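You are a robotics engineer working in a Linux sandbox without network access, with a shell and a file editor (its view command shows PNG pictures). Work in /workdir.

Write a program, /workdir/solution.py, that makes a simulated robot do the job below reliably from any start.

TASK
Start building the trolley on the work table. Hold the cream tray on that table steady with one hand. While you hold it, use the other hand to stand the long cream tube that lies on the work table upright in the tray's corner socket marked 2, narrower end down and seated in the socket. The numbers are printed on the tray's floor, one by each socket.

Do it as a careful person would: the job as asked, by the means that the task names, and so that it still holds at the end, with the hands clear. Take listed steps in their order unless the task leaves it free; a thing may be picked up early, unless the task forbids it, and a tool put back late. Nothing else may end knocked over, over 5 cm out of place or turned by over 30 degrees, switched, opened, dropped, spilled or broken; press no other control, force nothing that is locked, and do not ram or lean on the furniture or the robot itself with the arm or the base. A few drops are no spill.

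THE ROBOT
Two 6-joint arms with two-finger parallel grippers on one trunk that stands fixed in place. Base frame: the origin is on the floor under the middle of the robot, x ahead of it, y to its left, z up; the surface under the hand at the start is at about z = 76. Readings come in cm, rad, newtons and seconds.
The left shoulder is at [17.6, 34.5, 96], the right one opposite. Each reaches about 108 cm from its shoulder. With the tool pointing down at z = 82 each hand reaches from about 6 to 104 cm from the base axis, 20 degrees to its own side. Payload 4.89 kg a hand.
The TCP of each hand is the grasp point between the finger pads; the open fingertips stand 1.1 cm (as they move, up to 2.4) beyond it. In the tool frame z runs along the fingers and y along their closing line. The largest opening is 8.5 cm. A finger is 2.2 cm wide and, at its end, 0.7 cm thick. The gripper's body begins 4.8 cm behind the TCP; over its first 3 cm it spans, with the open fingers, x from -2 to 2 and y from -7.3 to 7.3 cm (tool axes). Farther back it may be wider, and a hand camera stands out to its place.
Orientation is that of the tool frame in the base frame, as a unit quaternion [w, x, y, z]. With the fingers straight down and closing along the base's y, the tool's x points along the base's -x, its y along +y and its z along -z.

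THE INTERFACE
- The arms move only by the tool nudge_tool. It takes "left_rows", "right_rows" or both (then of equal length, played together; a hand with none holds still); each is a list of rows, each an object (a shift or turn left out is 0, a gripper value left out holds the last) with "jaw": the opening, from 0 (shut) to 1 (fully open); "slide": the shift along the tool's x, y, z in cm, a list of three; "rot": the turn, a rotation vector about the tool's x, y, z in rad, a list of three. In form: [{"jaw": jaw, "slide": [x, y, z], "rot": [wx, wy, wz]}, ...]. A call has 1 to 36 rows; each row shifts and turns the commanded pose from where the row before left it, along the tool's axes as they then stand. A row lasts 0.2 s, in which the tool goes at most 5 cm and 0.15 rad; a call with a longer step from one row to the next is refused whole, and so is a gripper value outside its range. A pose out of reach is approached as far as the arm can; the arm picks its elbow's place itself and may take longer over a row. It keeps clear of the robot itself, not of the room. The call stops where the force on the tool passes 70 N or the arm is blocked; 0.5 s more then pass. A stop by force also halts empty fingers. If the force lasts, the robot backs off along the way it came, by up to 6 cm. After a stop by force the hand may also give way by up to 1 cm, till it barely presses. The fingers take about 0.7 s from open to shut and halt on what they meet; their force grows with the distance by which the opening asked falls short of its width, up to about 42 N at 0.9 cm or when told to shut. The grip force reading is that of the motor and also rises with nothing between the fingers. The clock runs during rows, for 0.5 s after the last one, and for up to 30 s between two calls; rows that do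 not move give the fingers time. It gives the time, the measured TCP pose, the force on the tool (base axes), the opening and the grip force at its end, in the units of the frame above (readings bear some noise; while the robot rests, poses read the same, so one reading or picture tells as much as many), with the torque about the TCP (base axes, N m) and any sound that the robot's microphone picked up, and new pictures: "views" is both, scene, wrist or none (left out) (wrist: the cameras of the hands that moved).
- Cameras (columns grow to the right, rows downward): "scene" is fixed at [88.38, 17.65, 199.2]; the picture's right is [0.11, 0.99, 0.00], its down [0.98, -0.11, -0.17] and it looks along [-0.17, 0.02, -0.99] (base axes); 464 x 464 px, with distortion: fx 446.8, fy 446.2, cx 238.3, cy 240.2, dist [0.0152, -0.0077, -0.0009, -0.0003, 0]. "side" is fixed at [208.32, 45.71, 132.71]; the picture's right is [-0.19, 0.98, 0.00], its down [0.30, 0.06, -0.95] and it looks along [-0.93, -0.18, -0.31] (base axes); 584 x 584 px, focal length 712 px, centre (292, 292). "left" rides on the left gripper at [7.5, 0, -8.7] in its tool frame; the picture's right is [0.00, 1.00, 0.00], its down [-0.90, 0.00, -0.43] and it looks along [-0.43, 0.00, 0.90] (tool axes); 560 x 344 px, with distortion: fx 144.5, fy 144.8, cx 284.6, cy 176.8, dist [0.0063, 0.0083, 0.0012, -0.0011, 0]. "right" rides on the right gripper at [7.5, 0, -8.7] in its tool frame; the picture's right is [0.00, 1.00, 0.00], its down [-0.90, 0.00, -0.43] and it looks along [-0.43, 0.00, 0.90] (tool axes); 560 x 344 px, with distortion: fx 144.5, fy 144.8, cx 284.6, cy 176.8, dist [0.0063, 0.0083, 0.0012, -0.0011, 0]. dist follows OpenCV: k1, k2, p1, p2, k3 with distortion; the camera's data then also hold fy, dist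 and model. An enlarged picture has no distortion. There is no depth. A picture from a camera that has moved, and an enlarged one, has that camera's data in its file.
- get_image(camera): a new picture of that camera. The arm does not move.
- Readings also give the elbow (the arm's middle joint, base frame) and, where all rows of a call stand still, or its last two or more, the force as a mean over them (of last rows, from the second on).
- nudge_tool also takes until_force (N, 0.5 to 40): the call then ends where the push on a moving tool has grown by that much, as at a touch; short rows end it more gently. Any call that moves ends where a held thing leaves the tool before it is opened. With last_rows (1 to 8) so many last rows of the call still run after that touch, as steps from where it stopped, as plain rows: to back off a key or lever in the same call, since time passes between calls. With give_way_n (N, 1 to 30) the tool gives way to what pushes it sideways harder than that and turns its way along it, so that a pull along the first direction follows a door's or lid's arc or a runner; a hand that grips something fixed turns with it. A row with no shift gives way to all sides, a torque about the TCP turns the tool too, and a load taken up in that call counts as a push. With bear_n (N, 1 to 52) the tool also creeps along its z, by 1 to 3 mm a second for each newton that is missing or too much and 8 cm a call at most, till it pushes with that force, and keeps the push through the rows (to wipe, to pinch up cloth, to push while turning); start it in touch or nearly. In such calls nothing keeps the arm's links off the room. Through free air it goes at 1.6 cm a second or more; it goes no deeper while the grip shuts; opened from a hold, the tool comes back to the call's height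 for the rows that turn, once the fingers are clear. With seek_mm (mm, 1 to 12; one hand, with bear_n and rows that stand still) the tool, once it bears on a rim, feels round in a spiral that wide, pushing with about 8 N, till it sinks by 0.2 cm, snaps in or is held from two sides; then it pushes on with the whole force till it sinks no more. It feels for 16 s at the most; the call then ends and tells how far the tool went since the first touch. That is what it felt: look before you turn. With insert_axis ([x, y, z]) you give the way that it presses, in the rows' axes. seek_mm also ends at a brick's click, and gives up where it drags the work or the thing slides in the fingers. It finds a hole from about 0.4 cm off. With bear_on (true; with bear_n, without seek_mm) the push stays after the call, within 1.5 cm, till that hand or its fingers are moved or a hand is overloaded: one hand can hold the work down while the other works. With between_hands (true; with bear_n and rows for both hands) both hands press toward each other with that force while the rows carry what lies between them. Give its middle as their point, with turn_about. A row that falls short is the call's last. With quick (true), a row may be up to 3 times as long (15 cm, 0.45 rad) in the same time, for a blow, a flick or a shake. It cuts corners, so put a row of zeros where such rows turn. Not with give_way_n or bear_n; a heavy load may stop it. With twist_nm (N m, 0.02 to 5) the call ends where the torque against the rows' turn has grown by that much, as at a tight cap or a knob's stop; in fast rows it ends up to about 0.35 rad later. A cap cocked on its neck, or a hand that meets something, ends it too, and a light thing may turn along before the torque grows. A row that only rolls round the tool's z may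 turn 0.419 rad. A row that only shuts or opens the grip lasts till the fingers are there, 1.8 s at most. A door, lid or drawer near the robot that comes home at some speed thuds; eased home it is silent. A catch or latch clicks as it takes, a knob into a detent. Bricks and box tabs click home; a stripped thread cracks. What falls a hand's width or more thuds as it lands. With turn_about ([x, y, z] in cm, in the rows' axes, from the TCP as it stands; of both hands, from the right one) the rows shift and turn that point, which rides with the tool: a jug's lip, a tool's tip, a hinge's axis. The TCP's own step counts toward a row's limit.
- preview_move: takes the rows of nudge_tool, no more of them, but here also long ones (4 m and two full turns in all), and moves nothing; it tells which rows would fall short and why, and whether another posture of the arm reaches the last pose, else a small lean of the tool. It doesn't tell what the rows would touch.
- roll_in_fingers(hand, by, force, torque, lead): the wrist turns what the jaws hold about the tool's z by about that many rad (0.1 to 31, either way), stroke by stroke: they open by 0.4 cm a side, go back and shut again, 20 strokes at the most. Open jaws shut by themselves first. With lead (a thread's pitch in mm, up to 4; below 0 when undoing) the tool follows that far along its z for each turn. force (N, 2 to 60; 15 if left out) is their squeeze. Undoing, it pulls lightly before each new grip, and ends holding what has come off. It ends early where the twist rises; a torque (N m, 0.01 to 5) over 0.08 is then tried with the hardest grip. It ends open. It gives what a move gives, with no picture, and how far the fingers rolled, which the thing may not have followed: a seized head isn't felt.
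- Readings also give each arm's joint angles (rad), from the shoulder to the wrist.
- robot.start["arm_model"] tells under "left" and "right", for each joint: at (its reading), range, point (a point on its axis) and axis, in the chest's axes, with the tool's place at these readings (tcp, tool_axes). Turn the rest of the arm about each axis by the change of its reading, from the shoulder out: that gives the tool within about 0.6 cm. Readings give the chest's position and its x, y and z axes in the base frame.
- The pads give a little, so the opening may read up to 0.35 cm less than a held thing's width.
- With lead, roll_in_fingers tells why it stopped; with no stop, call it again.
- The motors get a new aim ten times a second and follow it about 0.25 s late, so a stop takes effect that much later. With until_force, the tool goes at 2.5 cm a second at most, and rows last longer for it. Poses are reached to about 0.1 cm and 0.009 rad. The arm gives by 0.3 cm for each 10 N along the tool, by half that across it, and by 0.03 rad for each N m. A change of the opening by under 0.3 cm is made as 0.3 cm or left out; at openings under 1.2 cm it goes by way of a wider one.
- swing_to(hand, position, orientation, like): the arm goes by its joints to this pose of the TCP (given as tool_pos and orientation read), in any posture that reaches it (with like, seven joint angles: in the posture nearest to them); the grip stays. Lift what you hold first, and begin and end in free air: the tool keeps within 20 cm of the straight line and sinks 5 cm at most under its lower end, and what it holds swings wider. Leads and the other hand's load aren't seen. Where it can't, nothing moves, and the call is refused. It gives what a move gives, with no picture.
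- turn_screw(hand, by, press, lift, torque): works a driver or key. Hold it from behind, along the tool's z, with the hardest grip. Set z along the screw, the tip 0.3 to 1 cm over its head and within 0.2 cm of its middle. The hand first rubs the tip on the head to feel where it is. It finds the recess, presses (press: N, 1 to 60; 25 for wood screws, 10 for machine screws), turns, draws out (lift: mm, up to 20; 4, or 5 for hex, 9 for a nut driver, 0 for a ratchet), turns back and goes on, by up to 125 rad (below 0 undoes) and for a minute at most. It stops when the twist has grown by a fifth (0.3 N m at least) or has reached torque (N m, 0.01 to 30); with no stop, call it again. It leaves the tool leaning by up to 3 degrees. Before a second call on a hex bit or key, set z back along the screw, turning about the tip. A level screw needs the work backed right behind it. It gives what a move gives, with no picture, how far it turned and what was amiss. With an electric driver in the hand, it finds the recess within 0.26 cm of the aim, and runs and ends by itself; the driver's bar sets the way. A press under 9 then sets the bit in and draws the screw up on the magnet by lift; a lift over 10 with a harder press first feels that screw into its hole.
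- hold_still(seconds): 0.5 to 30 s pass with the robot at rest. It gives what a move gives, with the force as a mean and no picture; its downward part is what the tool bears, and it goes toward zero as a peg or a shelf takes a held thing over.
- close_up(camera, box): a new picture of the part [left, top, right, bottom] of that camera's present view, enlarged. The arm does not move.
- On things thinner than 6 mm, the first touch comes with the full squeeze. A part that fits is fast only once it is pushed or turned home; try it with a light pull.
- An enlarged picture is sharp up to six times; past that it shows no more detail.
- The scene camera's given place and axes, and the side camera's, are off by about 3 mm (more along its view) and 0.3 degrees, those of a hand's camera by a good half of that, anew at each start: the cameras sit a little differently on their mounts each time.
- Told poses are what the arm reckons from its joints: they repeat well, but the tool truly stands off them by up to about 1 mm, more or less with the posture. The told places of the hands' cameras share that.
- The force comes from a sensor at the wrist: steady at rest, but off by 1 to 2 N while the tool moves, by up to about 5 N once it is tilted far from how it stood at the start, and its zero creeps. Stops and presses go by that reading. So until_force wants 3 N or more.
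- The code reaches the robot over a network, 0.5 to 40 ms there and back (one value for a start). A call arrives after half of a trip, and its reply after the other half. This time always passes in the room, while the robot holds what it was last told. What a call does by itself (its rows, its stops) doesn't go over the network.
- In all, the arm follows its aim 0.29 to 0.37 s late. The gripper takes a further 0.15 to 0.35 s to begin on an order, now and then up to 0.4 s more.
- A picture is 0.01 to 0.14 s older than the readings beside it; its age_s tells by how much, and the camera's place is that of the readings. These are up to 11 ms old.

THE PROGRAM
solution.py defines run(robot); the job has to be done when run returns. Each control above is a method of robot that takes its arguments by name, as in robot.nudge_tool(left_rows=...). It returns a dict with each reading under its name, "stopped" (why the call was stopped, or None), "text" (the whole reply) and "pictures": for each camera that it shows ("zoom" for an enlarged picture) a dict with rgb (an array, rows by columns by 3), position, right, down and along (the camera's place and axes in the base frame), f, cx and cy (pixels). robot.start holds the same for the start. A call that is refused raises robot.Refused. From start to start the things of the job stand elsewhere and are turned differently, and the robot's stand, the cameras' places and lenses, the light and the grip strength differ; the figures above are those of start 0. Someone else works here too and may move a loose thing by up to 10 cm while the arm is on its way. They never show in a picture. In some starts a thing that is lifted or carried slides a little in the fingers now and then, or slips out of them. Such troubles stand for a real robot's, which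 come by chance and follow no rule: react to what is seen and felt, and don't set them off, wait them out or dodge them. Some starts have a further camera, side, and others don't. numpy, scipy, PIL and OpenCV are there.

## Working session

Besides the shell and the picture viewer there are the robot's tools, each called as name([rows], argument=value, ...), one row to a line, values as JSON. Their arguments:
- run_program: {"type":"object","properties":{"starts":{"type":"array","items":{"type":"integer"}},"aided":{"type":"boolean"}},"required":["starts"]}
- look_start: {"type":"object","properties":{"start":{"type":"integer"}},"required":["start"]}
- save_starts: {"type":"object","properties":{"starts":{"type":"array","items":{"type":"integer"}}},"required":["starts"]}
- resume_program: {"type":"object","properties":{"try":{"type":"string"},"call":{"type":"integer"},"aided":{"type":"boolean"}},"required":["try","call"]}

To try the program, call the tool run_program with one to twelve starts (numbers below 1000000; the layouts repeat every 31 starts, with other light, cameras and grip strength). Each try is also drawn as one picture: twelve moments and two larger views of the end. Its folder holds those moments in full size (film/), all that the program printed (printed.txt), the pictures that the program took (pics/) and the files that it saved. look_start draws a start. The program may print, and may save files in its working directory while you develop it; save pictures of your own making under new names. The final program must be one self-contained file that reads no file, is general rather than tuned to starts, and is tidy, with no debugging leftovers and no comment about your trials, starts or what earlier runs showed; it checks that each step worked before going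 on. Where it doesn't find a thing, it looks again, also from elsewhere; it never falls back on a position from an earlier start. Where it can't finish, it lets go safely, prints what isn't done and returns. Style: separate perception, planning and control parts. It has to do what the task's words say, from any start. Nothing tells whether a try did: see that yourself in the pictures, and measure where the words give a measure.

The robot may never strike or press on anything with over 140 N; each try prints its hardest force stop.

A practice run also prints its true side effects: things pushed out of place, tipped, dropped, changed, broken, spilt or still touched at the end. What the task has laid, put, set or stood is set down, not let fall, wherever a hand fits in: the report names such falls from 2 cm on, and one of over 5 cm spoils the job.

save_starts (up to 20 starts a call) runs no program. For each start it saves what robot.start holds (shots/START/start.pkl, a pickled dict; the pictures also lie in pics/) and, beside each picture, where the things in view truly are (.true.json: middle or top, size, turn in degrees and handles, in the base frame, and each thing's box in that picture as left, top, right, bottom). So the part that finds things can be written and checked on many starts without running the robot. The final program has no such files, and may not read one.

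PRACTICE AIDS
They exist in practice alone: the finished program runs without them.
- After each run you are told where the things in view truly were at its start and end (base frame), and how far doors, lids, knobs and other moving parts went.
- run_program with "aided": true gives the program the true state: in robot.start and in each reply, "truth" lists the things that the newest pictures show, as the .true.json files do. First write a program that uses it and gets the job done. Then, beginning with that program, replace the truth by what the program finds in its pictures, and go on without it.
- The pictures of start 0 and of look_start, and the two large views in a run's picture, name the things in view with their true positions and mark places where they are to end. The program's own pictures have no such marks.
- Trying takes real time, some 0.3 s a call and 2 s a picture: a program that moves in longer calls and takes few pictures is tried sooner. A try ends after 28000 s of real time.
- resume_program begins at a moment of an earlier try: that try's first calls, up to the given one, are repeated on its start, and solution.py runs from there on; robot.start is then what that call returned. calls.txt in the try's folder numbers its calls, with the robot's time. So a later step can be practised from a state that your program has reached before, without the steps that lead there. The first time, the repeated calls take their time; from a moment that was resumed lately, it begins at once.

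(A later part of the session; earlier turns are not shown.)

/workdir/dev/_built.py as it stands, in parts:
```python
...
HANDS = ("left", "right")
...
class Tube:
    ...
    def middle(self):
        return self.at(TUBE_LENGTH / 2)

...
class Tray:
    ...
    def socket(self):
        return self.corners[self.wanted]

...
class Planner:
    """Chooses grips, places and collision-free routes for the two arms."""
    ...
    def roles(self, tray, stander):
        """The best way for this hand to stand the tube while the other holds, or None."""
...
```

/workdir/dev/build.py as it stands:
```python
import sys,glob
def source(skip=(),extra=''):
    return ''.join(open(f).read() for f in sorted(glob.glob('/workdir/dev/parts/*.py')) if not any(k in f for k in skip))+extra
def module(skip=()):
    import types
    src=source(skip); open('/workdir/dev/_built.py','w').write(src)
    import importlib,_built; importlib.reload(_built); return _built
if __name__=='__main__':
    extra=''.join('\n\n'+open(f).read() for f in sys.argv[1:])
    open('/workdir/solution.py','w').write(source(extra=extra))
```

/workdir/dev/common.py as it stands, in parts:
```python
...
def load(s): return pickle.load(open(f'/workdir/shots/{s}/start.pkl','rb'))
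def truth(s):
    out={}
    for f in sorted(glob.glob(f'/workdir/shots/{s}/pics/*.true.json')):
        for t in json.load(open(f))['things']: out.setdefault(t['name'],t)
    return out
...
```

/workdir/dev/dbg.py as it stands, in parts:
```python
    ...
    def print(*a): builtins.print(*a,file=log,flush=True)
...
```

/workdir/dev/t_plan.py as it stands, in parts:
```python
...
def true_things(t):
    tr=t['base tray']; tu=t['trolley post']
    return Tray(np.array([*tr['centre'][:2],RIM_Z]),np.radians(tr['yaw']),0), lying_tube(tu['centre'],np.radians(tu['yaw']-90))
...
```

```bash
cd /workdir/dev; sed -n 1,330p parts/20_perception.py
```

```text
# ======================================================================================
# Perception
# ======================================================================================

CHART_CELL = 0.5
CHART_X, CHART_Y = np.arange(0, 150, CHART_CELL), np.arange(-100, 120, CHART_CELL)
FINGER_SLOPE = 0.09     # a hand camera sees its own gripper from this far down its picture
CLEAR_EDGE = 0.15       # a relative step in brightness or colour that is an edge beyond doubt
FAINT_EDGE = 0.035
CRISP = 0.15            # the mean miss, in pixels, of an outline on sharp edges
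OPEN_GAP = 0.5          # a band this much darker than its sides is a gap


@dataclass(frozen=True, eq=False)
class Lens:
    """Where a camera stands, and how it maps places to pixels."""
    pose: Pose
    focal: np.ndarray
    centre: np.ndarray
    distortion: np.ndarray
    size: np.ndarray
    on_hand: bool

    @staticmethod
    def of(picture, camera):
        axes = np.column_stack([picture[name] for name in ("right", "down", "along")])
        return Lens(Pose(np.array(picture["position"]), axes),
                    np.array([picture["f"], picture.get("fy", picture["f"])]),
                    np.array([picture["cx"], picture["cy"]]) - 0.5,
                    np.array(picture.get("dist", np.zeros(5))),
                    np.array(picture["rgb"].shape[1::-1]), camera in HANDS)

    def project(self, points):
        """The pixels of points, and whether each one is in view."""
        local = (points - self.pose.place) @ self.pose.axes
        depth = np.maximum(local[..., 2], 1e-3)
        x, y = local[..., 0] / depth, local[..., 1] / depth
        r2 = x * x + y * y
        seen = (r2 < 5.0) & (local[..., 2] > 1.0) & (y < (FINGER_SLOPE if self.on_hand else np.inf))
        if self.distortion.any():
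            k1, k2, p1, p2, k3 = self.distortion
            r2 = np.minimum(r2, 5.0)
            gain = 1 + r2 * (k1 + r2 * (k2 + r2 * k3))
            x, y = (x * gain + 2 * p1 * x * y + p2 * (r2 + 2 * x * x),
                    y * gain + 2 * p2 * x * y + p1 * (r2 + 2 * y * y))
        pixels = np.stack([x, y], -1) * self.focal + self.centre
        seen &= ((pixels > 2) & (pixels < self.size - 3)).all(-1)
        return np.clip(pixels, -1e4, 1e4), seen

    def box(self, points, margin):
        """The part of the picture that holds the points in view and a margin, or None."""
        pixels, seen = self.project(points)
        if not seen.any():
            return None
        depths = ((points[seen] - self.pose.place) @ self.pose.axes)[:, 2:]
        pad = margin * self.focal / depths
        low = np.maximum((pixels[seen] - pad).min(0), 0)
        high = np.minimum((pixels[seen] + pad).max(0), self.size - 1)
        return [int(value) for value in (*low, *np.ceil(high))]


class View:
    """A picture as brightness and warmth (red less blue), with its lens."""

    def __init__(self, picture, camera):
        self.camera, self.lens = camera, Lens.of(picture, camera)
        rgb = picture["rgb"].astype(np.float32)
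        self.channels = np.dstack([rgb.mean(2) + 8, rgb[..., 0] - rgb[..., 2]])

    @property
    def eye(self):
        return self.lens.pose.place

    def sample(self, pixels):
        """The channels at a two-dimensional array of pixels."""
        return cv2.remap(self.channels, pixels.astype(np.float32), None, cv2.INTER_LINEAR,
                         borderMode=cv2.BORDER_REPLICATE)

    def gradients(self, blur):
        """Both channels' sharp slopes along both picture axes, as steps relative to the brightness."""
        blurred = [cv2.GaussianBlur(self.channels, (0, 0), size) for size in (blur, 3 * blur)]
        narrow, wide = (np.stack(np.gradient(image, axis=(1, 0)), -1) for image in blurred)
        sharpness = 1 - (np.linalg.norm(wide, axis=(2, 3), keepdims=True)
                         / (np.linalg.norm(narrow, axis=(2, 3), keepdims=True) + 1e-6))
        return narrow * np.maximum(sharpness, 0) * 4 * blur / blurred[1][..., :1, None]


# ---- Outlines: the edges that a thing shows to an eye, for any values of its unknowns -----

def circle(centre, radius, first, second, angles):
    """Points and tangents of circles in the plane of first and second."""
    cosine, sine = np.cos(angles)[..., None], np.sin(angles)[..., None]
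    first, second = first[..., None, :], second[..., None, :]
    return (centre[..., None, :] + radius * (cosine * first + sine * second),
            cosine * second - sine * first)


def joined(parts):
    """One array of points and one of tangents from several pairs of them."""
    pairs = [np.broadcast_arrays(*part) for part in parts]
    return tuple(np.concatenate(arrays, -2) for arrays in zip(*pairs))


class TubeOutline:
    """A tube near a guess. Unknowns: shifts along it, sideways and deep; turns in the last two."""

    BODY = np.linspace(SPIGOT_LENGTH + 0.3, TUBE_LENGTH - SPIGOT_LENGTH, 44)
    SPIGOT = np.linspace(0.25, SPIGOT_LENGTH - 0.6, 6)
    SIDES = ((BODY, TUBE_RADIUS), (SPIGOT, SPIGOT_RADIUS), (TUBE_LENGTH - SPIGOT, TUBE_RADIUS))
    ARC = np.linspace(-1.0, 1.0, 11)
    PARTS = np.repeat(["body", "spigot", "collar", "tip", "butt"],
                      [2 * len(stations) for stations, _ in SIDES] + 2 * [len(ARC)])

    def __init__(self, guess, deep, pivot=TUBE_LENGTH / 2):
        self.guess, self.pivot = guess, pivot
        sideways = unit(np.cross(deep, guess.heading))
        self.frame = np.array([guess.heading, sideways, np.cross(guess.heading, sideways)])

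    def thing(self, values):
        heading = self.guess.heading + values[..., 3:] @ self.frame[1:]
        heading = heading / np.linalg.norm(heading, axis=-1, keepdims=True)
        pivot = self.guess.at(self.pivot) + values[..., :3] @ self.frame
        return Tube(pivot + self.pivot * heading, heading)

    def edges(self, values, eye):
        tube = self.thing(values)
        beyond = ((eye - tube.tip) * tube.heading).sum(-1, keepdims=True)
        near = eye - tube.tip - beyond * tube.heading
        distance = np.linalg.norm(near, axis=-1, keepdims=True) + 1e-6
        near = near / distance
        side = np.cross(tube.heading, near)
        parts = []
        for stations, radius in self.SIDES:
            graze = np.minimum(radius / distance, 0.99)
            for sign in (1, -1):
                start = tube.tip + radius * (graze * near + sign * np.sqrt(1 - graze ** 2) * side)
                parts.append((start[..., None, :] - stations[:, None] * tube.heading[..., None, :],
                              tube.heading[..., None, :]))
        for end, radius, face_seen in ((tube.tip, SPIGOT_RADIUS, beyond > 0),
                                       (tube.at(TUBE_LENGTH), TUBE_RADIUS, beyond < -TUBE_LENGTH)):
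            parts.append(circle(end, radius, np.where(face_seen, -near, near), side, self.ARC))
        return joined(parts)


class TrayOutline:
    """A tray near a guess. Unknowns: two shifts and a turn."""

    RING = np.linspace(0, 2 * np.pi, 20, endpoint=False)
    WALL = np.linspace(-0.82, 0.82, 32)
    PARTS = np.repeat(["ring", "wall"], [4 * len(RING), 4 * len(WALL)])

    def __init__(self, guess):
        self.guess = guess

    def thing(self, values):
        return self.guess.moved(values[:2], values[2])

    def edges(self, values, eye):
        middle = self.guess.middle + values[..., :2] @ np.eye(3)[:2]
        yaw = self.guess.yaw + values[..., 2]
        x = np.stack([np.cos(yaw), np.sin(yaw), 0 * yaw], -1)
        y = np.cross(UP, x)
        parts = [circle(middle + a * x + b * y, MOUTH_RADIUS, x, y, self.RING)
                 for a, b in Tray.CORNER_SIGNS * SOCKET_GRID]
        for out, along, (reach, span) in ((x, y, SOCKET_GRID), (-x, y, SOCKET_GRID),
                                          (y, x, SOCKET_GRID[::-1]), (-y, x, SOCKET_GRID[::-1])):
            face = middle + (reach + WALL_OUTSIDE) * out
            face_seen = ((eye - face) * out).sum(-1, keepdims=True) > 0
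            face = face - np.where(face_seen, RIM_Z - TABLE_Z - 0.3, 0.7) * UP
            parts.append((face[..., None, :] + span * self.WALL[:, None] * along[..., None, :],
                          along[..., None, :]))
        return joined(parts)


class WallsOutline(TrayOutline):
    """A tray's walls alone."""

    RING = np.zeros(0)
    PARTS = np.repeat("wall", 4 * len(TrayOutline.WALL))


class MouthOutline:
    """A socket's chamfered mouth near a guess. Unknowns: shifts across and along the sight line."""

    RING = np.linspace(0, 2 * np.pi, 60, endpoint=False)
    FAR_SIDE = np.linspace(-1.5, 1.5, 30)
    PARTS = np.repeat(["ring", "bore"], [len(RING), len(FAR_SIDE)])

    def __init__(self, guess, eye):
        self.guess = guess
        self.away = level(azimuth(guess - eye))
        self.sideways = np.cross(UP, self.away)
        self.frame = np.array([self.away, self.sideways, unit(guess - eye)])

    def thing(self, values):
        return self.guess + values @ self.frame

    def edges(self, values, eye):
        centre = self.thing(values)
        return joined([circle(centre, MOUTH_RADIUS, self.away, self.sideways, self.RING),
                       circle(centre - CHAMFER * UP, MOUTH_RADIUS - CHAMFER, self.away,
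                              self.sideways, self.FAR_SIDE)])


# ---- Fitting outlines to the edges in pictures --------------------------------------------

@dataclass(frozen=True, eq=False)
class Fit:
    """A fitted thing, which points of its outline were in view, and how far each missed an edge."""
    thing: object
    parts: np.ndarray
    seen: np.ndarray
    misses: np.ndarray

    def _misses(self, parts):
        """The misses of these parts' points in view; with no part named, of all."""
        return self.misses[self.seen & np.isin(self.parts, parts or self.parts)]

    def count(self, *parts):
        return int((self._misses(parts) < 1.2).sum())

    def share(self, *parts):
        return self.count(*parts) / max(1, len(self._misses(parts)))

    def error(self, *parts):
        """The mean miss in pixels, a point with no edge counting as two."""
        misses = np.minimum(self._misses(parts), 2.0)
        return float(misses.mean()) if len(misses) else 2.0


def edges_in(view, outline, values):
    """An outline's pixels, its normals there, and which of them are in view."""
    points, tangents = outline.edges(values, view.eye)
    pixels, seen = view.lens.project(points)
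    along = view.lens.project(points + 0.02 * tangents)[0] - pixels
    along /= np.linalg.norm(along, axis=-1, keepdims=True) + 1e-9
    return pixels, along[..., ::-1] * [1, -1], seen


def grid_of(*spans):
    """All combinations of values within +-reach, for pairs of reach and step."""
    return np.array(list(itertools.product(
        *(np.arange(-round(reach / step), round(reach / step) + 1) * step for reach, step in spans))))


def scan(view, outline, candidates, blur):
    """How well each candidate's outline lies on edges; a part counts by the root of its size."""
    gradients = view.gradients(blur)
    parts = [outline.PARTS == name for name in np.unique(outline.PARTS)]
    scores = []
    for some in np.array_split(candidates, len(candidates) // 2000 + 1):
        pixels, normals, seen = edges_in(view, outline, some)
        columns, rows = np.moveaxis(np.rint(pixels * seen[..., None]).astype(int), -1, 0)
        steps = np.linalg.norm((gradients[rows, columns] * normals[..., None, :]).sum(-1), axis=-1)
        steps = np.tanh(steps / CLEAR_EDGE) * seen
        scores.append(sum(np.sqrt(part.sum()) * steps[:, part].sum(1)
                          / np.maximum(seen[:, part].sum(1), 0.3 * part.sum()) for part in parts))
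    return np.concatenate(scores)


def nearest_edges(view, pixels, normals, reach):
    """For each pixel, how far along its normal the likeliest edge lies, and its height."""
    offsets = np.arange(-reach - 7, reach + 7.1, 0.5)
    line = pixels[:, None] + offsets[:, None] * normals[:, None]
    along = normals[:, None, ::-1] * [1, -1]
    profile = np.mean([view.sample(line + k * along) for k in (-2, -1, 0, 1, 2)], axis=0)
    narrow, wide = (np.linalg.norm(ndimage.gaussian_filter1d(profile, blur, axis=1, order=1), axis=-1)
                    for blur in (2.0, 6.0))
    steps = 8.5 * np.maximum(narrow - wide, 0) / profile[..., 0].mean(1, keepdims=True)
    peaks = ((steps >= np.roll(steps, 1, 1)) & (steps > np.roll(steps, -1, 1)) & (abs(offsets) <= reach)
             & (steps > 0.3 * ndimage.maximum_filter1d(steps, 17, axis=1)))
    best = np.argmax(peaks * steps * np.exp(-(offsets / reach) ** 2), axis=1)
    rows = np.arange(len(best))
    before, top, after = (steps[rows, best + k] for k in (-1, 0, 1))
    between = 0.25 * (before - after) / np.minimum(before - 2 * top + after, -1e-9)
    return offsets[best] + np.clip(between, -0.25, 0.25), top * peaks[rows, best]


def refine(view, outline, start, spreads, reach=5.0, hidden=None):
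    """Draws an outline onto the edges near it; spreads tell how well each unknown is known."""
    values = start = np.zeros(len(spreads)) + start
    for width in (reach, max(0.6 * reach, 2.0), 2.0, 2.0):
        pixels, normals, seen = edges_in(view, outline, values)
        if hidden:
            seen &= ~hidden(outline.edges(values, view.eye)[0], view.eye)
        offsets, steps = nearest_edges(view, pixels, normals, width)
        weights = seen * (steps > FAINT_EDGE) * np.sqrt(np.minimum(steps / CLEAR_EDGE, 1))

        def misses(trial):
            moved = view.lens.project(outline.edges(trial, view.eye)[0])[0]
            return ((moved - pixels) * normals).sum(1) - offsets

        def residuals(trial):
            miss = misses(trial) / (0.3 * width)
            pulls = weights * 0.3 * width * np.sign(miss) * np.sqrt(np.log1p(miss ** 2))
            return np.r_[pulls, (trial - start) / spreads]

        values = least_squares(residuals, values, x_scale=spreads, max_nfev=12).x
    return Fit(outline.thing(values), outline.PARTS, seen,
               np.where(weights > 0, abs(misses(values)), np.inf))


def search(view, outline, spans, spreads, blur=2.0, hidden=None):
    """The best fit of an outline within spans of its guess."""
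    candidates = grid_of(*spans)
    start = candidates[np.argmax(scan(view, outline, candidates, blur))]
    return refine(view, outline, start, spreads, 2.5 * blur, hidden)


# ---- The table as seen from above ---------------------------------------------------------

def box_kernel(length, width, angle, offset=0.0, reach=36.0):
    """The chart cells of a turned rectangle, set off sideways from the kernel's middle."""
    steps = np.arange(-reach, reach + 0.01, CHART_CELL)
    x, y = np.meshgrid(steps, steps, indexing="ij")
    along, across = x * np.cos(angle) + y * np.sin(angle), y * np.cos(angle) - x * np.sin(angle)
    inside = (np.clip((length / 2 - abs(along)) / CHART_CELL + 0.5, 0, 1)
              * np.clip((width / 2 - abs(across - offset)) / CHART_CELL + 0.5, 0, 1))
    return inside.astype(np.float32)


def mean_over(image, kernel):
    return cv2.filter2D(image.astype(np.float32), -1, kernel / kernel.sum(),
                        borderType=cv2.BORDER_CONSTANT)


class Chart:
    """A view laid out on a level plane, with colours taken relative to the table's."""
```

```bash
cd /workdir/dev; sed -n 331,640p parts/20_perception.py; cat dbg.py; cat viz.py; cat summ.py
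```

```text
    def __init__(self, view, height):
        x, y = np.meshgrid(CHART_X, CHART_Y, indexing="ij")
        self.eye, self.places = view.eye, np.dstack([x, y, np.full_like(x, height)])
        pixels, self.seen = view.lens.project(self.places)
        self.seen &= np.linalg.norm(self.places - view.eye, axis=-1) < 2.6 * (view.eye[2] - height)
        brightness, warmth = np.moveaxis(view.sample(pixels), -1, 0)
        channels = np.dstack([np.log(brightness), warmth / brightness])
        known = channels[self.seen] if self.seen.any() else channels[0]
        light = known[known[:, 0] >= np.percentile(known[:, 0], 70) - 0.5]
        grey = np.percentile(light[:, 1], 35)
        table = np.median(light[abs(light[:, 1] - grey) < 0.06], axis=0)
        self.lightness, self.warmth = np.moveaxis(channels - table, -1, 0)
        self.cream = (np.clip((self.warmth - 0.07) / 0.08, 0, 1) * (self.warmth < 0.5)
                      * (self.lightness > -0.45) * self.seen)
        self.bare = (abs(self.warmth) < 0.1) & (abs(self.lightness) < 0.55) & self.seen

    def rough_tray(self):
        """The tray's likeliest place and turn, and the share of its outline that agrees."""
        length, width = 2 * (np.add(SOCKET_GRID, WALL_OUTSIDE))
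        other = self.bare & (self.cream < 0.2)
        best = (-np.inf, None)
        for yaw in np.radians(np.arange(0, 180, 2.5)):
            whole = box_kernel(length, width, yaw)
            border = whole - box_kernel(length - 8, width - 8, yaw)
            around = box_kernel(length + 11, width + 11, yaw, reach=42) - box_kernel(
                length + 3, width + 3, yaw, reach=42)
            score = mean_over(self.cream - other, border) - mean_over(self.cream, around)
            cell = np.unravel_index(score.argmax(), score.shape)
            if score[cell] > best[0]:
                best = (score[cell], Tray(np.r_[self.places[cell][:2], RIM_Z], yaw))
        return best[1], best[0]

    def rough_tubes(self, tray):
        """The likeliest places of a lying tube, best first; either end may be the tip."""
        on_rim = on_sight_line(self.eye, self.places, RIM_Z)
        off_walls = abs(tray.distance_outside(on_rim) + WALL_OUTSIDE / 2) > 1.2
        tone = np.minimum(self.lightness, 0.9) + 1.5 * self.warmth
        best, angles = np.full(tone.shape, -np.inf), np.zeros(tone.shape)
        for angle in np.radians(np.arange(0, 180, 3)):
            core = mean_over(tone, box_kernel(3, 2.0, angle, reach=4))
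            flanks = [mean_over(tone, box_kernel(3, 0.8, angle, k, reach=4)) for k in (-2.5, 2.5)]
            ridge = np.clip((core - np.maximum(*flanks)) / 0.12, -0.3, 1) * self.cream * off_walls
            score = (mean_over(ridge, box_kernel(TUBE_LENGTH, 1, angle, reach=22))
                     - 0.5 * mean_over(ridge, box_kernel(TUBE_LENGTH + 8, 1, angle, reach=22)))
            angles[score > best] = angle
            best = np.maximum(best, score)
        peaks = np.argwhere((best == ndimage.maximum_filter(best, 13)) & (best > 0.12))
        cells = sorted(map(tuple, peaks), key=lambda cell: -best[cell])[:5]
        return [lying_tube(self.places[cell], angles[cell]) for cell in cells]

    def room(self, tube):
        """For each cell, how far the table around it is bare, the tube not counting."""
        places = self.places.reshape(-1, 3)
        near = segment_distances(places, places, tube.tip[None], tube.at(TUBE_LENGTH)[None])
        free = self.bare | (near.reshape(self.bare.shape) < TUBE_RADIUS + 2.0)
        blocked = ndimage.binary_opening(~free, np.ones((2, 2)))
        return Room(ndimage.distance_transform_edt(~blocked) * CHART_CELL)


@dataclass(frozen=True, eq=False)
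class Room:
    """How much bare table there is around each place."""
    distances: np.ndarray

    def around(self, points):
        cells = np.rint((points[..., :2] - (CHART_X[0], CHART_Y[0])) / CHART_CELL).astype(int)
        cells = np.clip(cells, 0, np.array(self.distances.shape) - 1)
        return self.distances[cells[..., 0], cells[..., 1]]


# ---- The numbers by the sockets -----------------------------------------------------------

DIGIT_INSET = 3.35      # from the socket, along both walls
DIGIT_SCALE = 16        # pixels per cm
DIGIT_STROKES = {
    1: [(-.55, .5), (0, .78), (0, -.75), (-.55, -.75), (.55, -.75)],
    2: [(-.42, .42), (-.3, .68), (0, .76), (.33, .66), (.43, .4), (.3, .1), (-.3, -.42),
        (-.48, -.73), (.55, -.73)],
    3: [(-.42, .45), (-.27, .7), (0, .76), (.33, .66), (.42, .4), (.27, .12), (-.1, .03),
        (.3, -.08), (.46, -.38), (.33, -.68), (0, -.76), (-.3, -.7), (-.46, -.42)],
    4: [(.3, -.8), (.3, .78), (.2, .78), (-.55, -.38), (.62, -.38)]}


def digit_template(digit):
    canvas = np.zeros((8 * 36, 8 * 28), np.uint8)
    line = np.array(DIGIT_STROKES[digit]) * [1, -1] * 8 * DIGIT_SCALE + [8 * 14, 8 * 18]
    cv2.polylines(canvas, [line.astype(np.int32)], False, 255, round(0.3 * 8 * DIGIT_SCALE))
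    small = cv2.resize(canvas, (28, 36), interpolation=cv2.INTER_AREA).astype(np.float32)
    return cv2.GaussianBlur(small, (0, 0), 1.0)


def digit_scores(view, tray, corner):
    """How well each digit, upright and upside down, matches the floor by one socket."""
    steps = np.arange(-1.8, 1.8, 1 / DIGIT_SCALE)
    x, y = np.meshgrid(steps, -steps)
    middle = Tray.CORNER_SIGNS[corner] * np.subtract(SOCKET_GRID, DIGIT_INSET)
    pixels, seen = view.lens.project(
        tray.outward(np.dstack([x + middle[0], y + middle[1], np.full_like(x, FLOOR_Z - RIM_Z)])))
    if seen.mean() < 0.9:
        return np.zeros((2, len(DIGIT_STROKES)))
    patch = np.log(view.sample(pixels)[..., 0])
    ink = cv2.morphologyEx(patch, cv2.MORPH_BLACKHAT, np.ones((13, 13), np.uint8))
    return np.array([[cv2.matchTemplate(turned, digit_template(digit), cv2.TM_CCOEFF_NORMED).max()
                      for digit in DIGIT_STROKES] for turned in (ink, ink[::-1, ::-1].copy())])


def wanted_corner(scores):
    """The corner whose number is the wanted one, from scores by corner, turn and digit; or None."""
    evidence = np.maximum(scores - 0.55, 0)
    totals = np.zeros(4)
    for turn, digits in itertools.product((0, 1), itertools.permutations(DIGIT_STROKES)):
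        corner = digits.index(WANTED_SOCKET)
        total = sum(evidence[k, turn, digit - 1] for k, digit in enumerate(digits))
        totals[corner] = max(totals[corner], total)
    second, first = np.sort(totals)[-2:]
    return int(totals.argmax()) if first - second > 0.15 else None


# ---- Finding and measuring the things -----------------------------------------------------

def shows_sides(fit):
    return fit.count("body") >= 12 and fit.share("body") > 0.7


def shows_tube(fit, ends=("tip", "butt", "spigot")):
    """Whether a fit has the tube's sides and at least one of these parts at its ends."""
    return shows_sides(fit) and any(
        fit.count(end) >= 5 and fit.share(end) > (0.8 if end == "spigot" else 0.5) for end in ends)


def resting_in_sight(tray, seen, eye):
    """The tube that looks like the seen one from this eye, and rests on what lies under it."""
    tube = seen
    for _ in range(3):
        resting = tray.resting(tube)
        tip, butt = (on_sight_line(eye, seen.at(end), resting.at(end)[2]) for end in (0, TUBE_LENGTH))
        tube = Tube((tip + butt + TUBE_LENGTH * unit(tip - butt)) / 2, unit(tip - butt))
    return tray.resting(tube)


def right_way_round(view, tube):
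    """The tube or its reverse, whichever has its ends' widths as in the picture; or None."""
    fits = [refine(view, TubeOutline(guess, UP), 0, [1, 1, 1, 0.03, 0.005])
            for guess in (tube, tube.flipped())]
    errors = [fit.error("spigot", "collar") for fit in fits]
    better = fits[np.argmin(errors)]
    return better.thing if max(errors) > 1.5 * min(errors) + 0.1 and better.share() > 0.83 else None


def gap_darkness(view, mouth):
    """How dark the band between the tube's shoulder and the socket's rim is; faint once seated."""
    near = level(azimuth(view.eye - mouth))
    heights = np.arange(-1.5, 1.5, 0.025)[:, None]
    points = circle(mouth + heights * UP, TUBE_RADIUS, near, np.cross(UP, near),
                    np.linspace(-1.35, 1.35, 55))[0]
    unrolled = cv2.GaussianBlur(np.log(view.sample(view.lens.project(points)[0])[..., 0]), (0, 0), 1)
    dark = cv2.morphologyEx(unrolled, cv2.MORPH_BLACKHAT, np.ones((31, 1), np.uint8))
    return float(np.percentile(dark[20:-20].max(0), 90))


class Eyes:
    """Takes pictures, and finds and measures the things in them."""

    def __init__(self, robot, pose_of):
        self.robot, self.pose_of = robot, pose_of
        self.lenses = {camera: Lens.of(picture, camera)
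                       for camera, picture in robot.start["pictures"].items()}
        self.mounts = {hand: pose_of(hand).inverse() @ self.lenses[hand].pose for hand in HANDS}

    def lens(self, camera):
        if camera in HANDS:
            return replace(self.lenses[camera], pose=self.pose_of(camera) @ self.mounts[camera])
        return self.lenses[camera]

    def look(self, camera):
        return View(self.robot.get_image(camera=camera)["pictures"][camera], camera)

    def close_up(self, camera, points, margin):
        """An enlarged view of those points that the camera sees, or else its whole view."""
        box = self.lens(camera).box(points, margin)
        if box is None:
            return self.look(camera)
        return View(self.robot.close_up(camera=camera, box=box)["pictures"]["zoom"], camera)

    def find_tray(self, view, known):
        """The tray with its wanted corner, or None. A known tray that hasn't moved isn't read anew."""
        rough, agreement = Chart(view, RIM_Z - 1).rough_tray()
        if agreement < 0.35:
            return None
        camera = view.camera
        view = self.close_up(camera, np.vstack([rough.corners, rough.middle]), 4.0)
        fit = search(view, TrayOutline(rough), [(1.2, 0.2), (1.2, 0.2), (0.035, 0.007)], [1, 1, 0.03])
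        if fit.count("ring") < 20 or fit.share() < 0.45:
            return None
        tray = fit.thing
        for same in (tray, tray.moved((0, 0), np.pi)):
            if known and same.distance_to(known) < 3.0:
                return replace(same, wanted=known.wanted)
        scores = np.array([digit_scores(view, tray, corner) for corner in range(4)])
        for corner in range(4):
            if wanted_corner(scores) is None:
                near = self.close_up(camera, tray.corners[corner, None], 8.0)
                scores[corner] = digit_scores(near, tray, corner)
        wanted = wanted_corner(scores)
        return None if wanted is None else replace(tray, wanted=wanted)

    def find_tube(self, view, tray):
        """The lying tube and the room on the table, or None."""
        chart = Chart(view, TABLE_Z + TUBE_RADIUS)
        for rough in chart.rough_tubes(tray):
            guess = resting_in_sight(tray, rough, view.eye)
            near = self.close_up(view.camera, guess.points(), 5.5)
            sides = search(near, TubeOutline(guess, UP),
                           [(3, 0.3), (1.8, 0.15), (0, 1), (0.08, 0.01), (0, 1)],
                           [1, 1, 0.3, 0.03, 0.01])
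            tilt = 0.25 * (tray.distance_outside(guess.points()).min() < 0)
            fit = search(near, TubeOutline(sides.thing, guess.middle - view.eye),
                         [(4.5, 0.15), (0.15, 0.15), (0, 1), (0, 1), (tilt, 0.025)],
                         [1, 1, 0.3, 0.03, 0.01])
            tube = right_way_round(near, fit.thing) if shows_tube(fit) else None
            if tube:
                return resting_in_sight(tray, tube, view.eye), chart.room(tube)
        return None

    def tube_under(self, hand, guess, tray, with_ends):
        """The lying tube as the hand's camera sees it near a guess, or None.

        Unless an end is asked for, near, and well in view, only the sides are measured.
        """
        lens, beyond_ends = self.lens(hand), guess.at(np.array([[-3.0], [TUBE_LENGTH + 3.0]]))
        near = np.linalg.norm(beyond_ends - self.pose_of(hand).place, axis=1) < 23
        with_ends = with_ends and (lens.project(beyond_ends)[1] & near).any()
        fit = search(self.close_up(hand, guess.points(), 4.0), TubeOutline(guess, UP),
                     [(2 * with_ends, 0.15), (1.8, 0.15), (1, 0.5), (0.03, 0.015), (0, 1)],
                     [1 if with_ends else 0.05, 1, 0.7, 0.03, 0.03])
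        ends_agree = shows_tube(fit) and (fit.error("spigot", "collar") < 1.0)
        if not (ends_agree if with_ends else shows_sides(fit)):
            return None
        resting = tray.resting(fit.thing)
        return resting if resting.distance_to(fit.thing) < 1.2 else fit.thing

    def tube_in(self, hand, guess):
        """The held tube in the tool's frame, wherever it has slid from a guess; or None."""
        pose = self.pose_of(hand)

        def gripped(tube):
            return TubeOutline(tube, pose.axes[:, 2], (tube.tip - pose.place) @ tube.heading)

        before = guess.carried_by(pose)
        close = [(0.6, 0.1), (0.2, 0.1), (0.8, 0.2), (0, 1), (0.08, 0.02)]
        far = [(7, 0.2), (0.2, 0.2), (1.6, 0.4), (0, 1), (0.45, 0.045)]
        spreads = [2, 0.3, 1, 0.03, 0.2]
        view = self.close_up(hand, before.points(), 3.0)
        fit = search(view, gripped(before), close, spreads)
        if not shows_tube(fit) or fit.share() < 0.85:
            rough = search(self.look(hand), gripped(before), far, spreads, 1.3).thing
            view = self.close_up(hand, rough.points(), 3.0)
            fit = search(view, gripped(rough), close, spreads)
        if not shows_tube(fit, ["tip", "spigot"]):
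            return None
        if fit.error("body", "spigot") > CRISP:
            # The glossy sides mirror a bright background, so the tube looks too thin and too far.
            # Where a swing about the grip explains the tip's place, that is believed instead.
            swung = search(view, gripped(before), [(0, 1), (0.2, 0.1), (0, 1), (0, 1), (0.4, 0.004)],
                           [0.01, 0.3, 0.01, 0.03, 0.2])
            if swung.share("tip") > 0.7 and np.linalg.norm(swung.thing.tip - fit.thing.tip) < 1.4:
                fit = swung
        return fit.thing.seen_from(pose)

    def tray_under(self, hand, guess):
        """The tray, set right across the wall that the hand's camera sees under it; or None."""
        across = level(azimuth(self.pose_of(hand).axes[:, 1]))
        fit = search(self.look(hand), WallsOutline(guess), [(1.2, 0.1), (1.2, 0.1), (0, 1)],
                     [0.7, 0.7, 0.006], 1.5)
        if fit.count() < 6 or fit.share() < 0.5:
            return None
        return guess.moved((fit.thing.middle - guess.middle) @ across * across)

    def mouth_and_tip(self, hand, socket, held):
        """The socket's mouth (or None), and whether the held tube's tip is where it should be."""
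        tube = held.carried_by(self.pose_of(hand))
        view = self.close_up(hand, np.array([socket, tube.tip]), 3.0)

        def behind_tube(points, eye):
            sight = np.broadcast_to(eye, points.shape)
            ends = tube.at(TUBE_RADIUS - 0.2)[None], tube.at(TUBE_LENGTH)[None]
            return segment_distances(sight, points, *ends)[:, 0] < TUBE_RADIUS + 0.5

        mouth = search(view, MouthOutline(socket, view.eye), [(1.5, 0.05), (1.5, 0.05), (0.6, 0.3)],
                       [1, 1, 0.5], 1.5, behind_tube)
        tip = refine(view, TubeOutline(tube, tube.tip - view.eye, 0.0), 0,
                     [0.03, 0.03, 0.003, 0.001, 0.001], 3.0)
        is_mouth = mouth.count("ring") >= 20 and mouth.share() > 0.6
        return mouth.thing if is_mouth else None, tip.share("tip") > 0.6

    def is_seated(self, hand, mouth):
        """Whether the hand's camera sees no gap between the tube's shoulder and the rim."""
        return gap_darkness(self.close_up(hand, mouth[None], 3.0), mouth) < OPEN_GAP

    def is_standing(self, tube):
        """Whether the fixed camera sees the tube upright at this place."""
        eye = self.lens("scene").pose.place
        view = self.close_up("scene", tube.points(), 4.0)
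        fit = search(view, TubeOutline(tube, level(azimuth(tube.tip - eye))),
                     [(0, 1), (1.6, 0.1), (1.6, 0.1), (0, 1), (0, 1)], [0.1, 1, 1, 0.01, 0.01])
        return fit.share("body", "collar", "butt") > 0.6


def _dbg():
    import functools,time,builtins
    log=open('log.txt','w')
    def print(*a): builtins.print(*a,file=log,flush=True)
    def both(*a):
        print(*a)
        if not str(a[0]).startswith(('Trouble','The tube stands')): builtins.print(' '.join(map(str,a))[:110])
    globals()['print']=both
    def f(x):
        if isinstance(x,Tube): return f'Tube({np.round(x.tip,2)},{np.round(x.heading,3)})'
        if isinstance(x,Tray): return f'Tray({np.round(x.middle[:2],2)},{np.degrees(x.yaw):.1f},s={np.round(x.socket[:2],2)})'
        if isinstance(x,Pose): return f'Pose({np.round(x.place,2)},z={np.round(x.axes[:,2],2)})'
        if isinstance(x,Grip): return f'Grip({x.from_tip},{np.degrees(x.lean):.0f},{x.camera_to},{x.jaws})'
        if isinstance(x,Roles): return f'Roles({x.stander},{np.degrees(x.facing):.0f},{x.cost:.2f})'
        if isinstance(x,Fit): return f'Fit({f(x.thing)} '+' '.join(f'{p}={x.count(p)}/{(x.seen&(x.parts==p)).sum()}:{x.error(p):.2f}' for p in dict.fromkeys(x.parts))+')'
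        if isinstance(x,np.ndarray): return str(np.round(x,2)) if x.size<7 else 'arr'
        if isinstance(x,(tuple,list)): return '('+', '.join(map(f,x[:5]))+')'
        if isinstance(x,float): return f'{x:.2f}'
        return str(x) if x is None or isinstance(x,(str,int,bool,np.bool_)) else type(x).__name__
    depth=[0]; pics=[0]
    def wrap(c,n,before=True):
        g=getattr(c,n) if c else globals()[n]
        @functools.wraps(g)
        def w(*a,**k):
            pad='  '*depth[0]
            if before: print(f'{pad}{n} '+' '.join(map(f,a[1:])))
            depth[0]+=1
            try: r=g(*a,**k)
            finally: depth[0]-=1
            if r is not None or not before: print(f'{pad}{n} -> {f(r)}')
            return r
        if c: setattr(c,n,w)
        else: globals()[n]=w
    for n in 'roll lower learn_from_rim is_caught withdraw survey measure_held take lay put_back hold_tray find_mouth enter press_home stand is_done nudge_free'.split():
        if hasattr(Job,n): wrap(Job,n)
    for n in 'find_tray find_tube tube_under tube_in tray_under mouth_and_tip is_standing is_seated'.split():
        if hasattr(Eyes,n): wrap(Eyes,n,False)
    wrap(None,'refine',False); wrap(None,'gap_darkness',False)
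    g=Driver._nudge
    def nudge(self,**k):
        r=g(self,**k); R=self.readings
        for h in HANDS:
            if h+'_rows' in k: print('  '*depth[0]+f"| t={R['t']} {h} n={len(k[h+'_rows'])} {R[h+'_tool_pos']} F={R[h+'_wrist_force']} w={R[h+'_grip_width']} g={R[h+'_gripper_force']} {(r or '')[:40]}",*[l for l in R['text'].split('\n') if 'sound' in l or 'hear' in l])
        return r
    Driver._nudge=nudge
    v=View.__init__
    def vi(self,p,c):
        v(self,p,c); pics[0]+=1; print('  '*depth[0]+f'# pic {pics[0]} {c} f={p["f"]:.0f}')
    View.__init__=vi
_dbg()
from t_plan import *
def draw(rgb,view,outline,fit=None,k=2,values=None):
    im=cv2.resize(rgb,None,fx=k,fy=k,interpolation=cv2.INTER_CUBIC)
    n={TubeOutline:5}.get(type(outline),3)
    px,nr,seen=edges_in(view,outline,np.zeros(n) if values is None else values)
    for i,p in enumerate(px):
        if not seen[i]: continue
        c=(255,255,0) if fit is None else (0,255,0) if fit.misses[i]<1.2 else (255,0,0) if fit.seen[i] else (0,0,255)
        cv2.circle(im,tuple(np.rint(((p+.5)*k-.5)*16).astype(int)),20,c,-1,cv2.LINE_AA,4)
    return im
def tool(r,h):
    w,x,y,z=r[h+'_orientation']; return Pose(np.array(r[h+'_tool_pos']),Rotation.from_quat([x,y,z,w]).as_matrix())

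def pic(path):
    d=json.load(open(path+'.json')); d={k:np.array(v) if isinstance(v,list) else v for k,v in d.items()}; d['rgb']=cv2.imread(path+'.png')[...,::-1].copy(); return d
def pics(run): return [f[:-4] for f in sorted(glob.glob(f'/workdir/runs/{run}/pics/*.png'))]
def fs(x): return ' '.join(f'{p}={x.count(p)}/{(x.seen&(x.parts==p)).sum()}:{x.error(p):.2f}' for p in dict.fromkeys(x.parts))
import glob,re,sys,collections
tot=collections.Counter()
for f in sorted(sum((glob.glob(f'/workdir/runs/{a}*/log.txt') for a in sys.argv[1:]),[])):
    L=[l for l in open(f).read().split('\n') if l]; ev=[]; top=''; last=''; prev=''
    for i,l in enumerate(L):
        if l.startswith(('stand ','take ','roll ','lay ')): top=l.split()[0]; ev+= ['ROLL'] if top=='roll' else ['relay'] if top=='lay' else []
        if '|' in l: last=l
        if l.strip().startswith(('learn_from','put_back')): ev.append(l.split()[0].upper())
        if l.startswith(('Trying','Trouble')):
            m=re.search(r'n=(\d+).*row (\d+).*the held',last)
            if m and 'held thing' in l:
                e='slip:lift' if 'was stopped' in l else f'slip:{top}{m[2]}/{m[1]}'
                tot['slip:lift' if 'lift' in e else 'slip:lay' if top=='lay' else 'slip:stand%d'%(int(m[2])*3//(int(m[1])+1))]+=1
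            else: e='{'+l.split(': ')[1][:36]+'}'; tot[e]+=1
            ev.append(e)
    print(f.split('/')[3],'OK' if L[-1].startswith('The tube stands') else 'FAIL',' '.join(ev))
for k,v in tot.most_common(): print(v,k)
```

```bash
cd /workdir/dev; cat t_plan.py | head -30; cat > /tmp/t7.py <<'EOF'
from viz import *
import _built as B
for s in range(31):
    d=load(s); Pl=Planner(d); tray,tube=true_things(truth(s))
    out=[]
    for tilt in (0,7,15):
        B.WAITING_TILT=np.radians(tilt)
        rs=[Pl.roles(tray,h) for h in HANDS]
        out.append(' '.join(f'{r.cost:.1f}' if r else ' - ' for r in rs))
    print(s,tray.socket[:2].round(),tray.middle[:2].round(),' | '.join(out))
EOF
python - < /tmp/t7.py
```

```text
import build,time; from common import *
S=build.module(); globals().update({k:v for k,v in vars(S).items() if not k.startswith('_')})
def true_things(t):
    tr=t['base tray']; tu=t['trolley post']
    return Tray(np.array([*tr['centre'][:2],RIM_Z]),np.radians(tr['yaw']),0), lying_tube(tu['centre'],np.radians(tu['yaw']-90))
if __name__=='__main__':
  for s in range(31):
    d=load(s); P=Planner(d); tray,tube=true_things(truth(s))
    if s==0:
        for h in HANDS:
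            A=P.arms[h]; print(A.pose(A.park))
            for k in range(200):
                q=np.random.uniform(A.limits[:,0],A.limits[:,1]); p=A.pose(q); assert abs(np.linalg.det(p.axes)-1)<1e-6
            q=np.array([.3,.2,1.5,1.2,1.1,.7]); print(A.joints(A.pose(q)))
            q=np.array(d[h+'_joint angles'])[REAL_JOINTS]; print(A.pose(q))
    t0=time.time(); line=f'{s:2d}'
    for h in HANDS:
        r=P.roles(tray,h); g=P.grip_cost(h,STANDING_GRIP,tube,tray)
        line+=f' | {h} pick {g if g is None else round(g,2)} '
        if r:
            hp=r.hold.pose(tray); line+=f'cost {r.cost:.2f} facing {np.degrees(r.facing):.0f} hold {hp.place[:2].round()} z {r.hold.local.axes[:,2].round(2)}'
            if g is None:
                free=lambda t: tray.distance_outside(np.array([t.at(k) for k in np.linspace(0,34,8)])).min()>9 and min(t.tip[0],t.at(34)[0])>tube.middle[0]-18
                rl=P.relay(tube,tray,h,free)
                line+=' relay '+(f'{rl[0]} {rl[1].from_tip} {rl[1].lean:.2f} {rl[1].camera_to} d={(rl[2].middle-tube.middle)[:2].round()} {np.degrees(azimuth(rl[2].heading)):.0f}' if rl else 'none')
    print(line,f'{time.time()-t0:.1f}s')
0 [107.  11.] [93. 37.] 5.0  -  | 5.0  -  | 5.0  - 
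1 [104.  18.] [80. 36.] 1.7  -  | 1.7  -  | 1.7  - 
2 [71. 61.] [79. 32.] 0.5  -  | 0.5  -  | 0.5  - 
3 [81. 64.] [87. 35.] 0.7  -  | 0.8  -  | 0.8  - 
4 [110.  39.] [80. 42.] 4.1  -  | 4.1  -  | 4.1  - 
5 [91. -0.] [75. 25.] 1.5 0.4 | 1.5 0.4 | 1.8 0.4
6 [108.  28.] [79. 36.] 2.7  -  | 2.7  -  | 2.7  - 
7 [63. 46.] [93. 44.]  -  2.8 |  -   -  |  -   - 
8 [93. 67.] [80. 40.] 0.7  -  | 0.7  -  | 0.7  - 
9 [73. 15.] [102.  21.] 8.5 0.7 | 8.5 0.9 | 8.5 1.0
10 [95. 29.] [67. 20.] 0.4  -  | 0.4  -  | 0.4  - 
11 [83. 12.] [90. 41.]  -  0.5 |  -  0.6 |  -  0.7
12 [60. 10.] [76. 36.]  -  0.2 |  -  0.3 |  -  0.3
13 [50. 48.] [74. 30.] 1.0 2.2 | 0.9 2.2 | 0.9 2.2
14 [94. 29.] [66. 19.] 0.4  -  | 0.4  -  | 0.4  - 
15 [85. 37.] [64. 16.] 0.3  -  | 0.3  -  | 0.3  - 
16 [95.  7.] [72. 27.] 1.0 0.6 | 1.0 0.6 | 1.0 0.6
17 [106.  34.] [78. 46.] 4.8  -  | 4.8  -  | 4.8  - 
18 [106.  45.] [84. 24.] 0.7  -  | 0.7  -  | 0.7  - 
19 [91. 68.] [94. 39.] 1.8  -  | 1.8  -  | 1.9  - 
20 [84.  2.] [88. 32.] 3.7 0.4 |  -  0.4 |  -  0.5
21 [102.  21.] [74. 11.] 0.5  -  | 0.5  -  | 0.5  - 
22 [88. 65.] [88. 35.] 0.8  -  | 0.8  -  | 0.8  - 
23 [102.   2.] [84. 26.] 2.8 1.1 | 2.8 1.1 | 2.8 1.1
24 [108.  12.] [84. 30.] 2.8  -  | 2.8  -  | 2.8  - 
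25 [87. 46.] [69. 22.] 0.3  -  | 0.3  -  | 0.3  - 
26 [63. 11.] [83. 33.]  -  0.3 |  -  0.3 |  -  0.3
27 [64. 46.] [90. 30.] 2.7 2.9 | 2.7 3.0 | 2.7 3.2
28 [80.  1.] [90. 30.] 8.1 0.4 |  -  0.4 |  -  0.4
29 [100.  21.] [75.  5.] 0.5  -  | 0.5  -  | 0.5  - 
30 [91. 56.] [85. 27.] 0.5  -  | 0.5  -  | 0.6  - 
```

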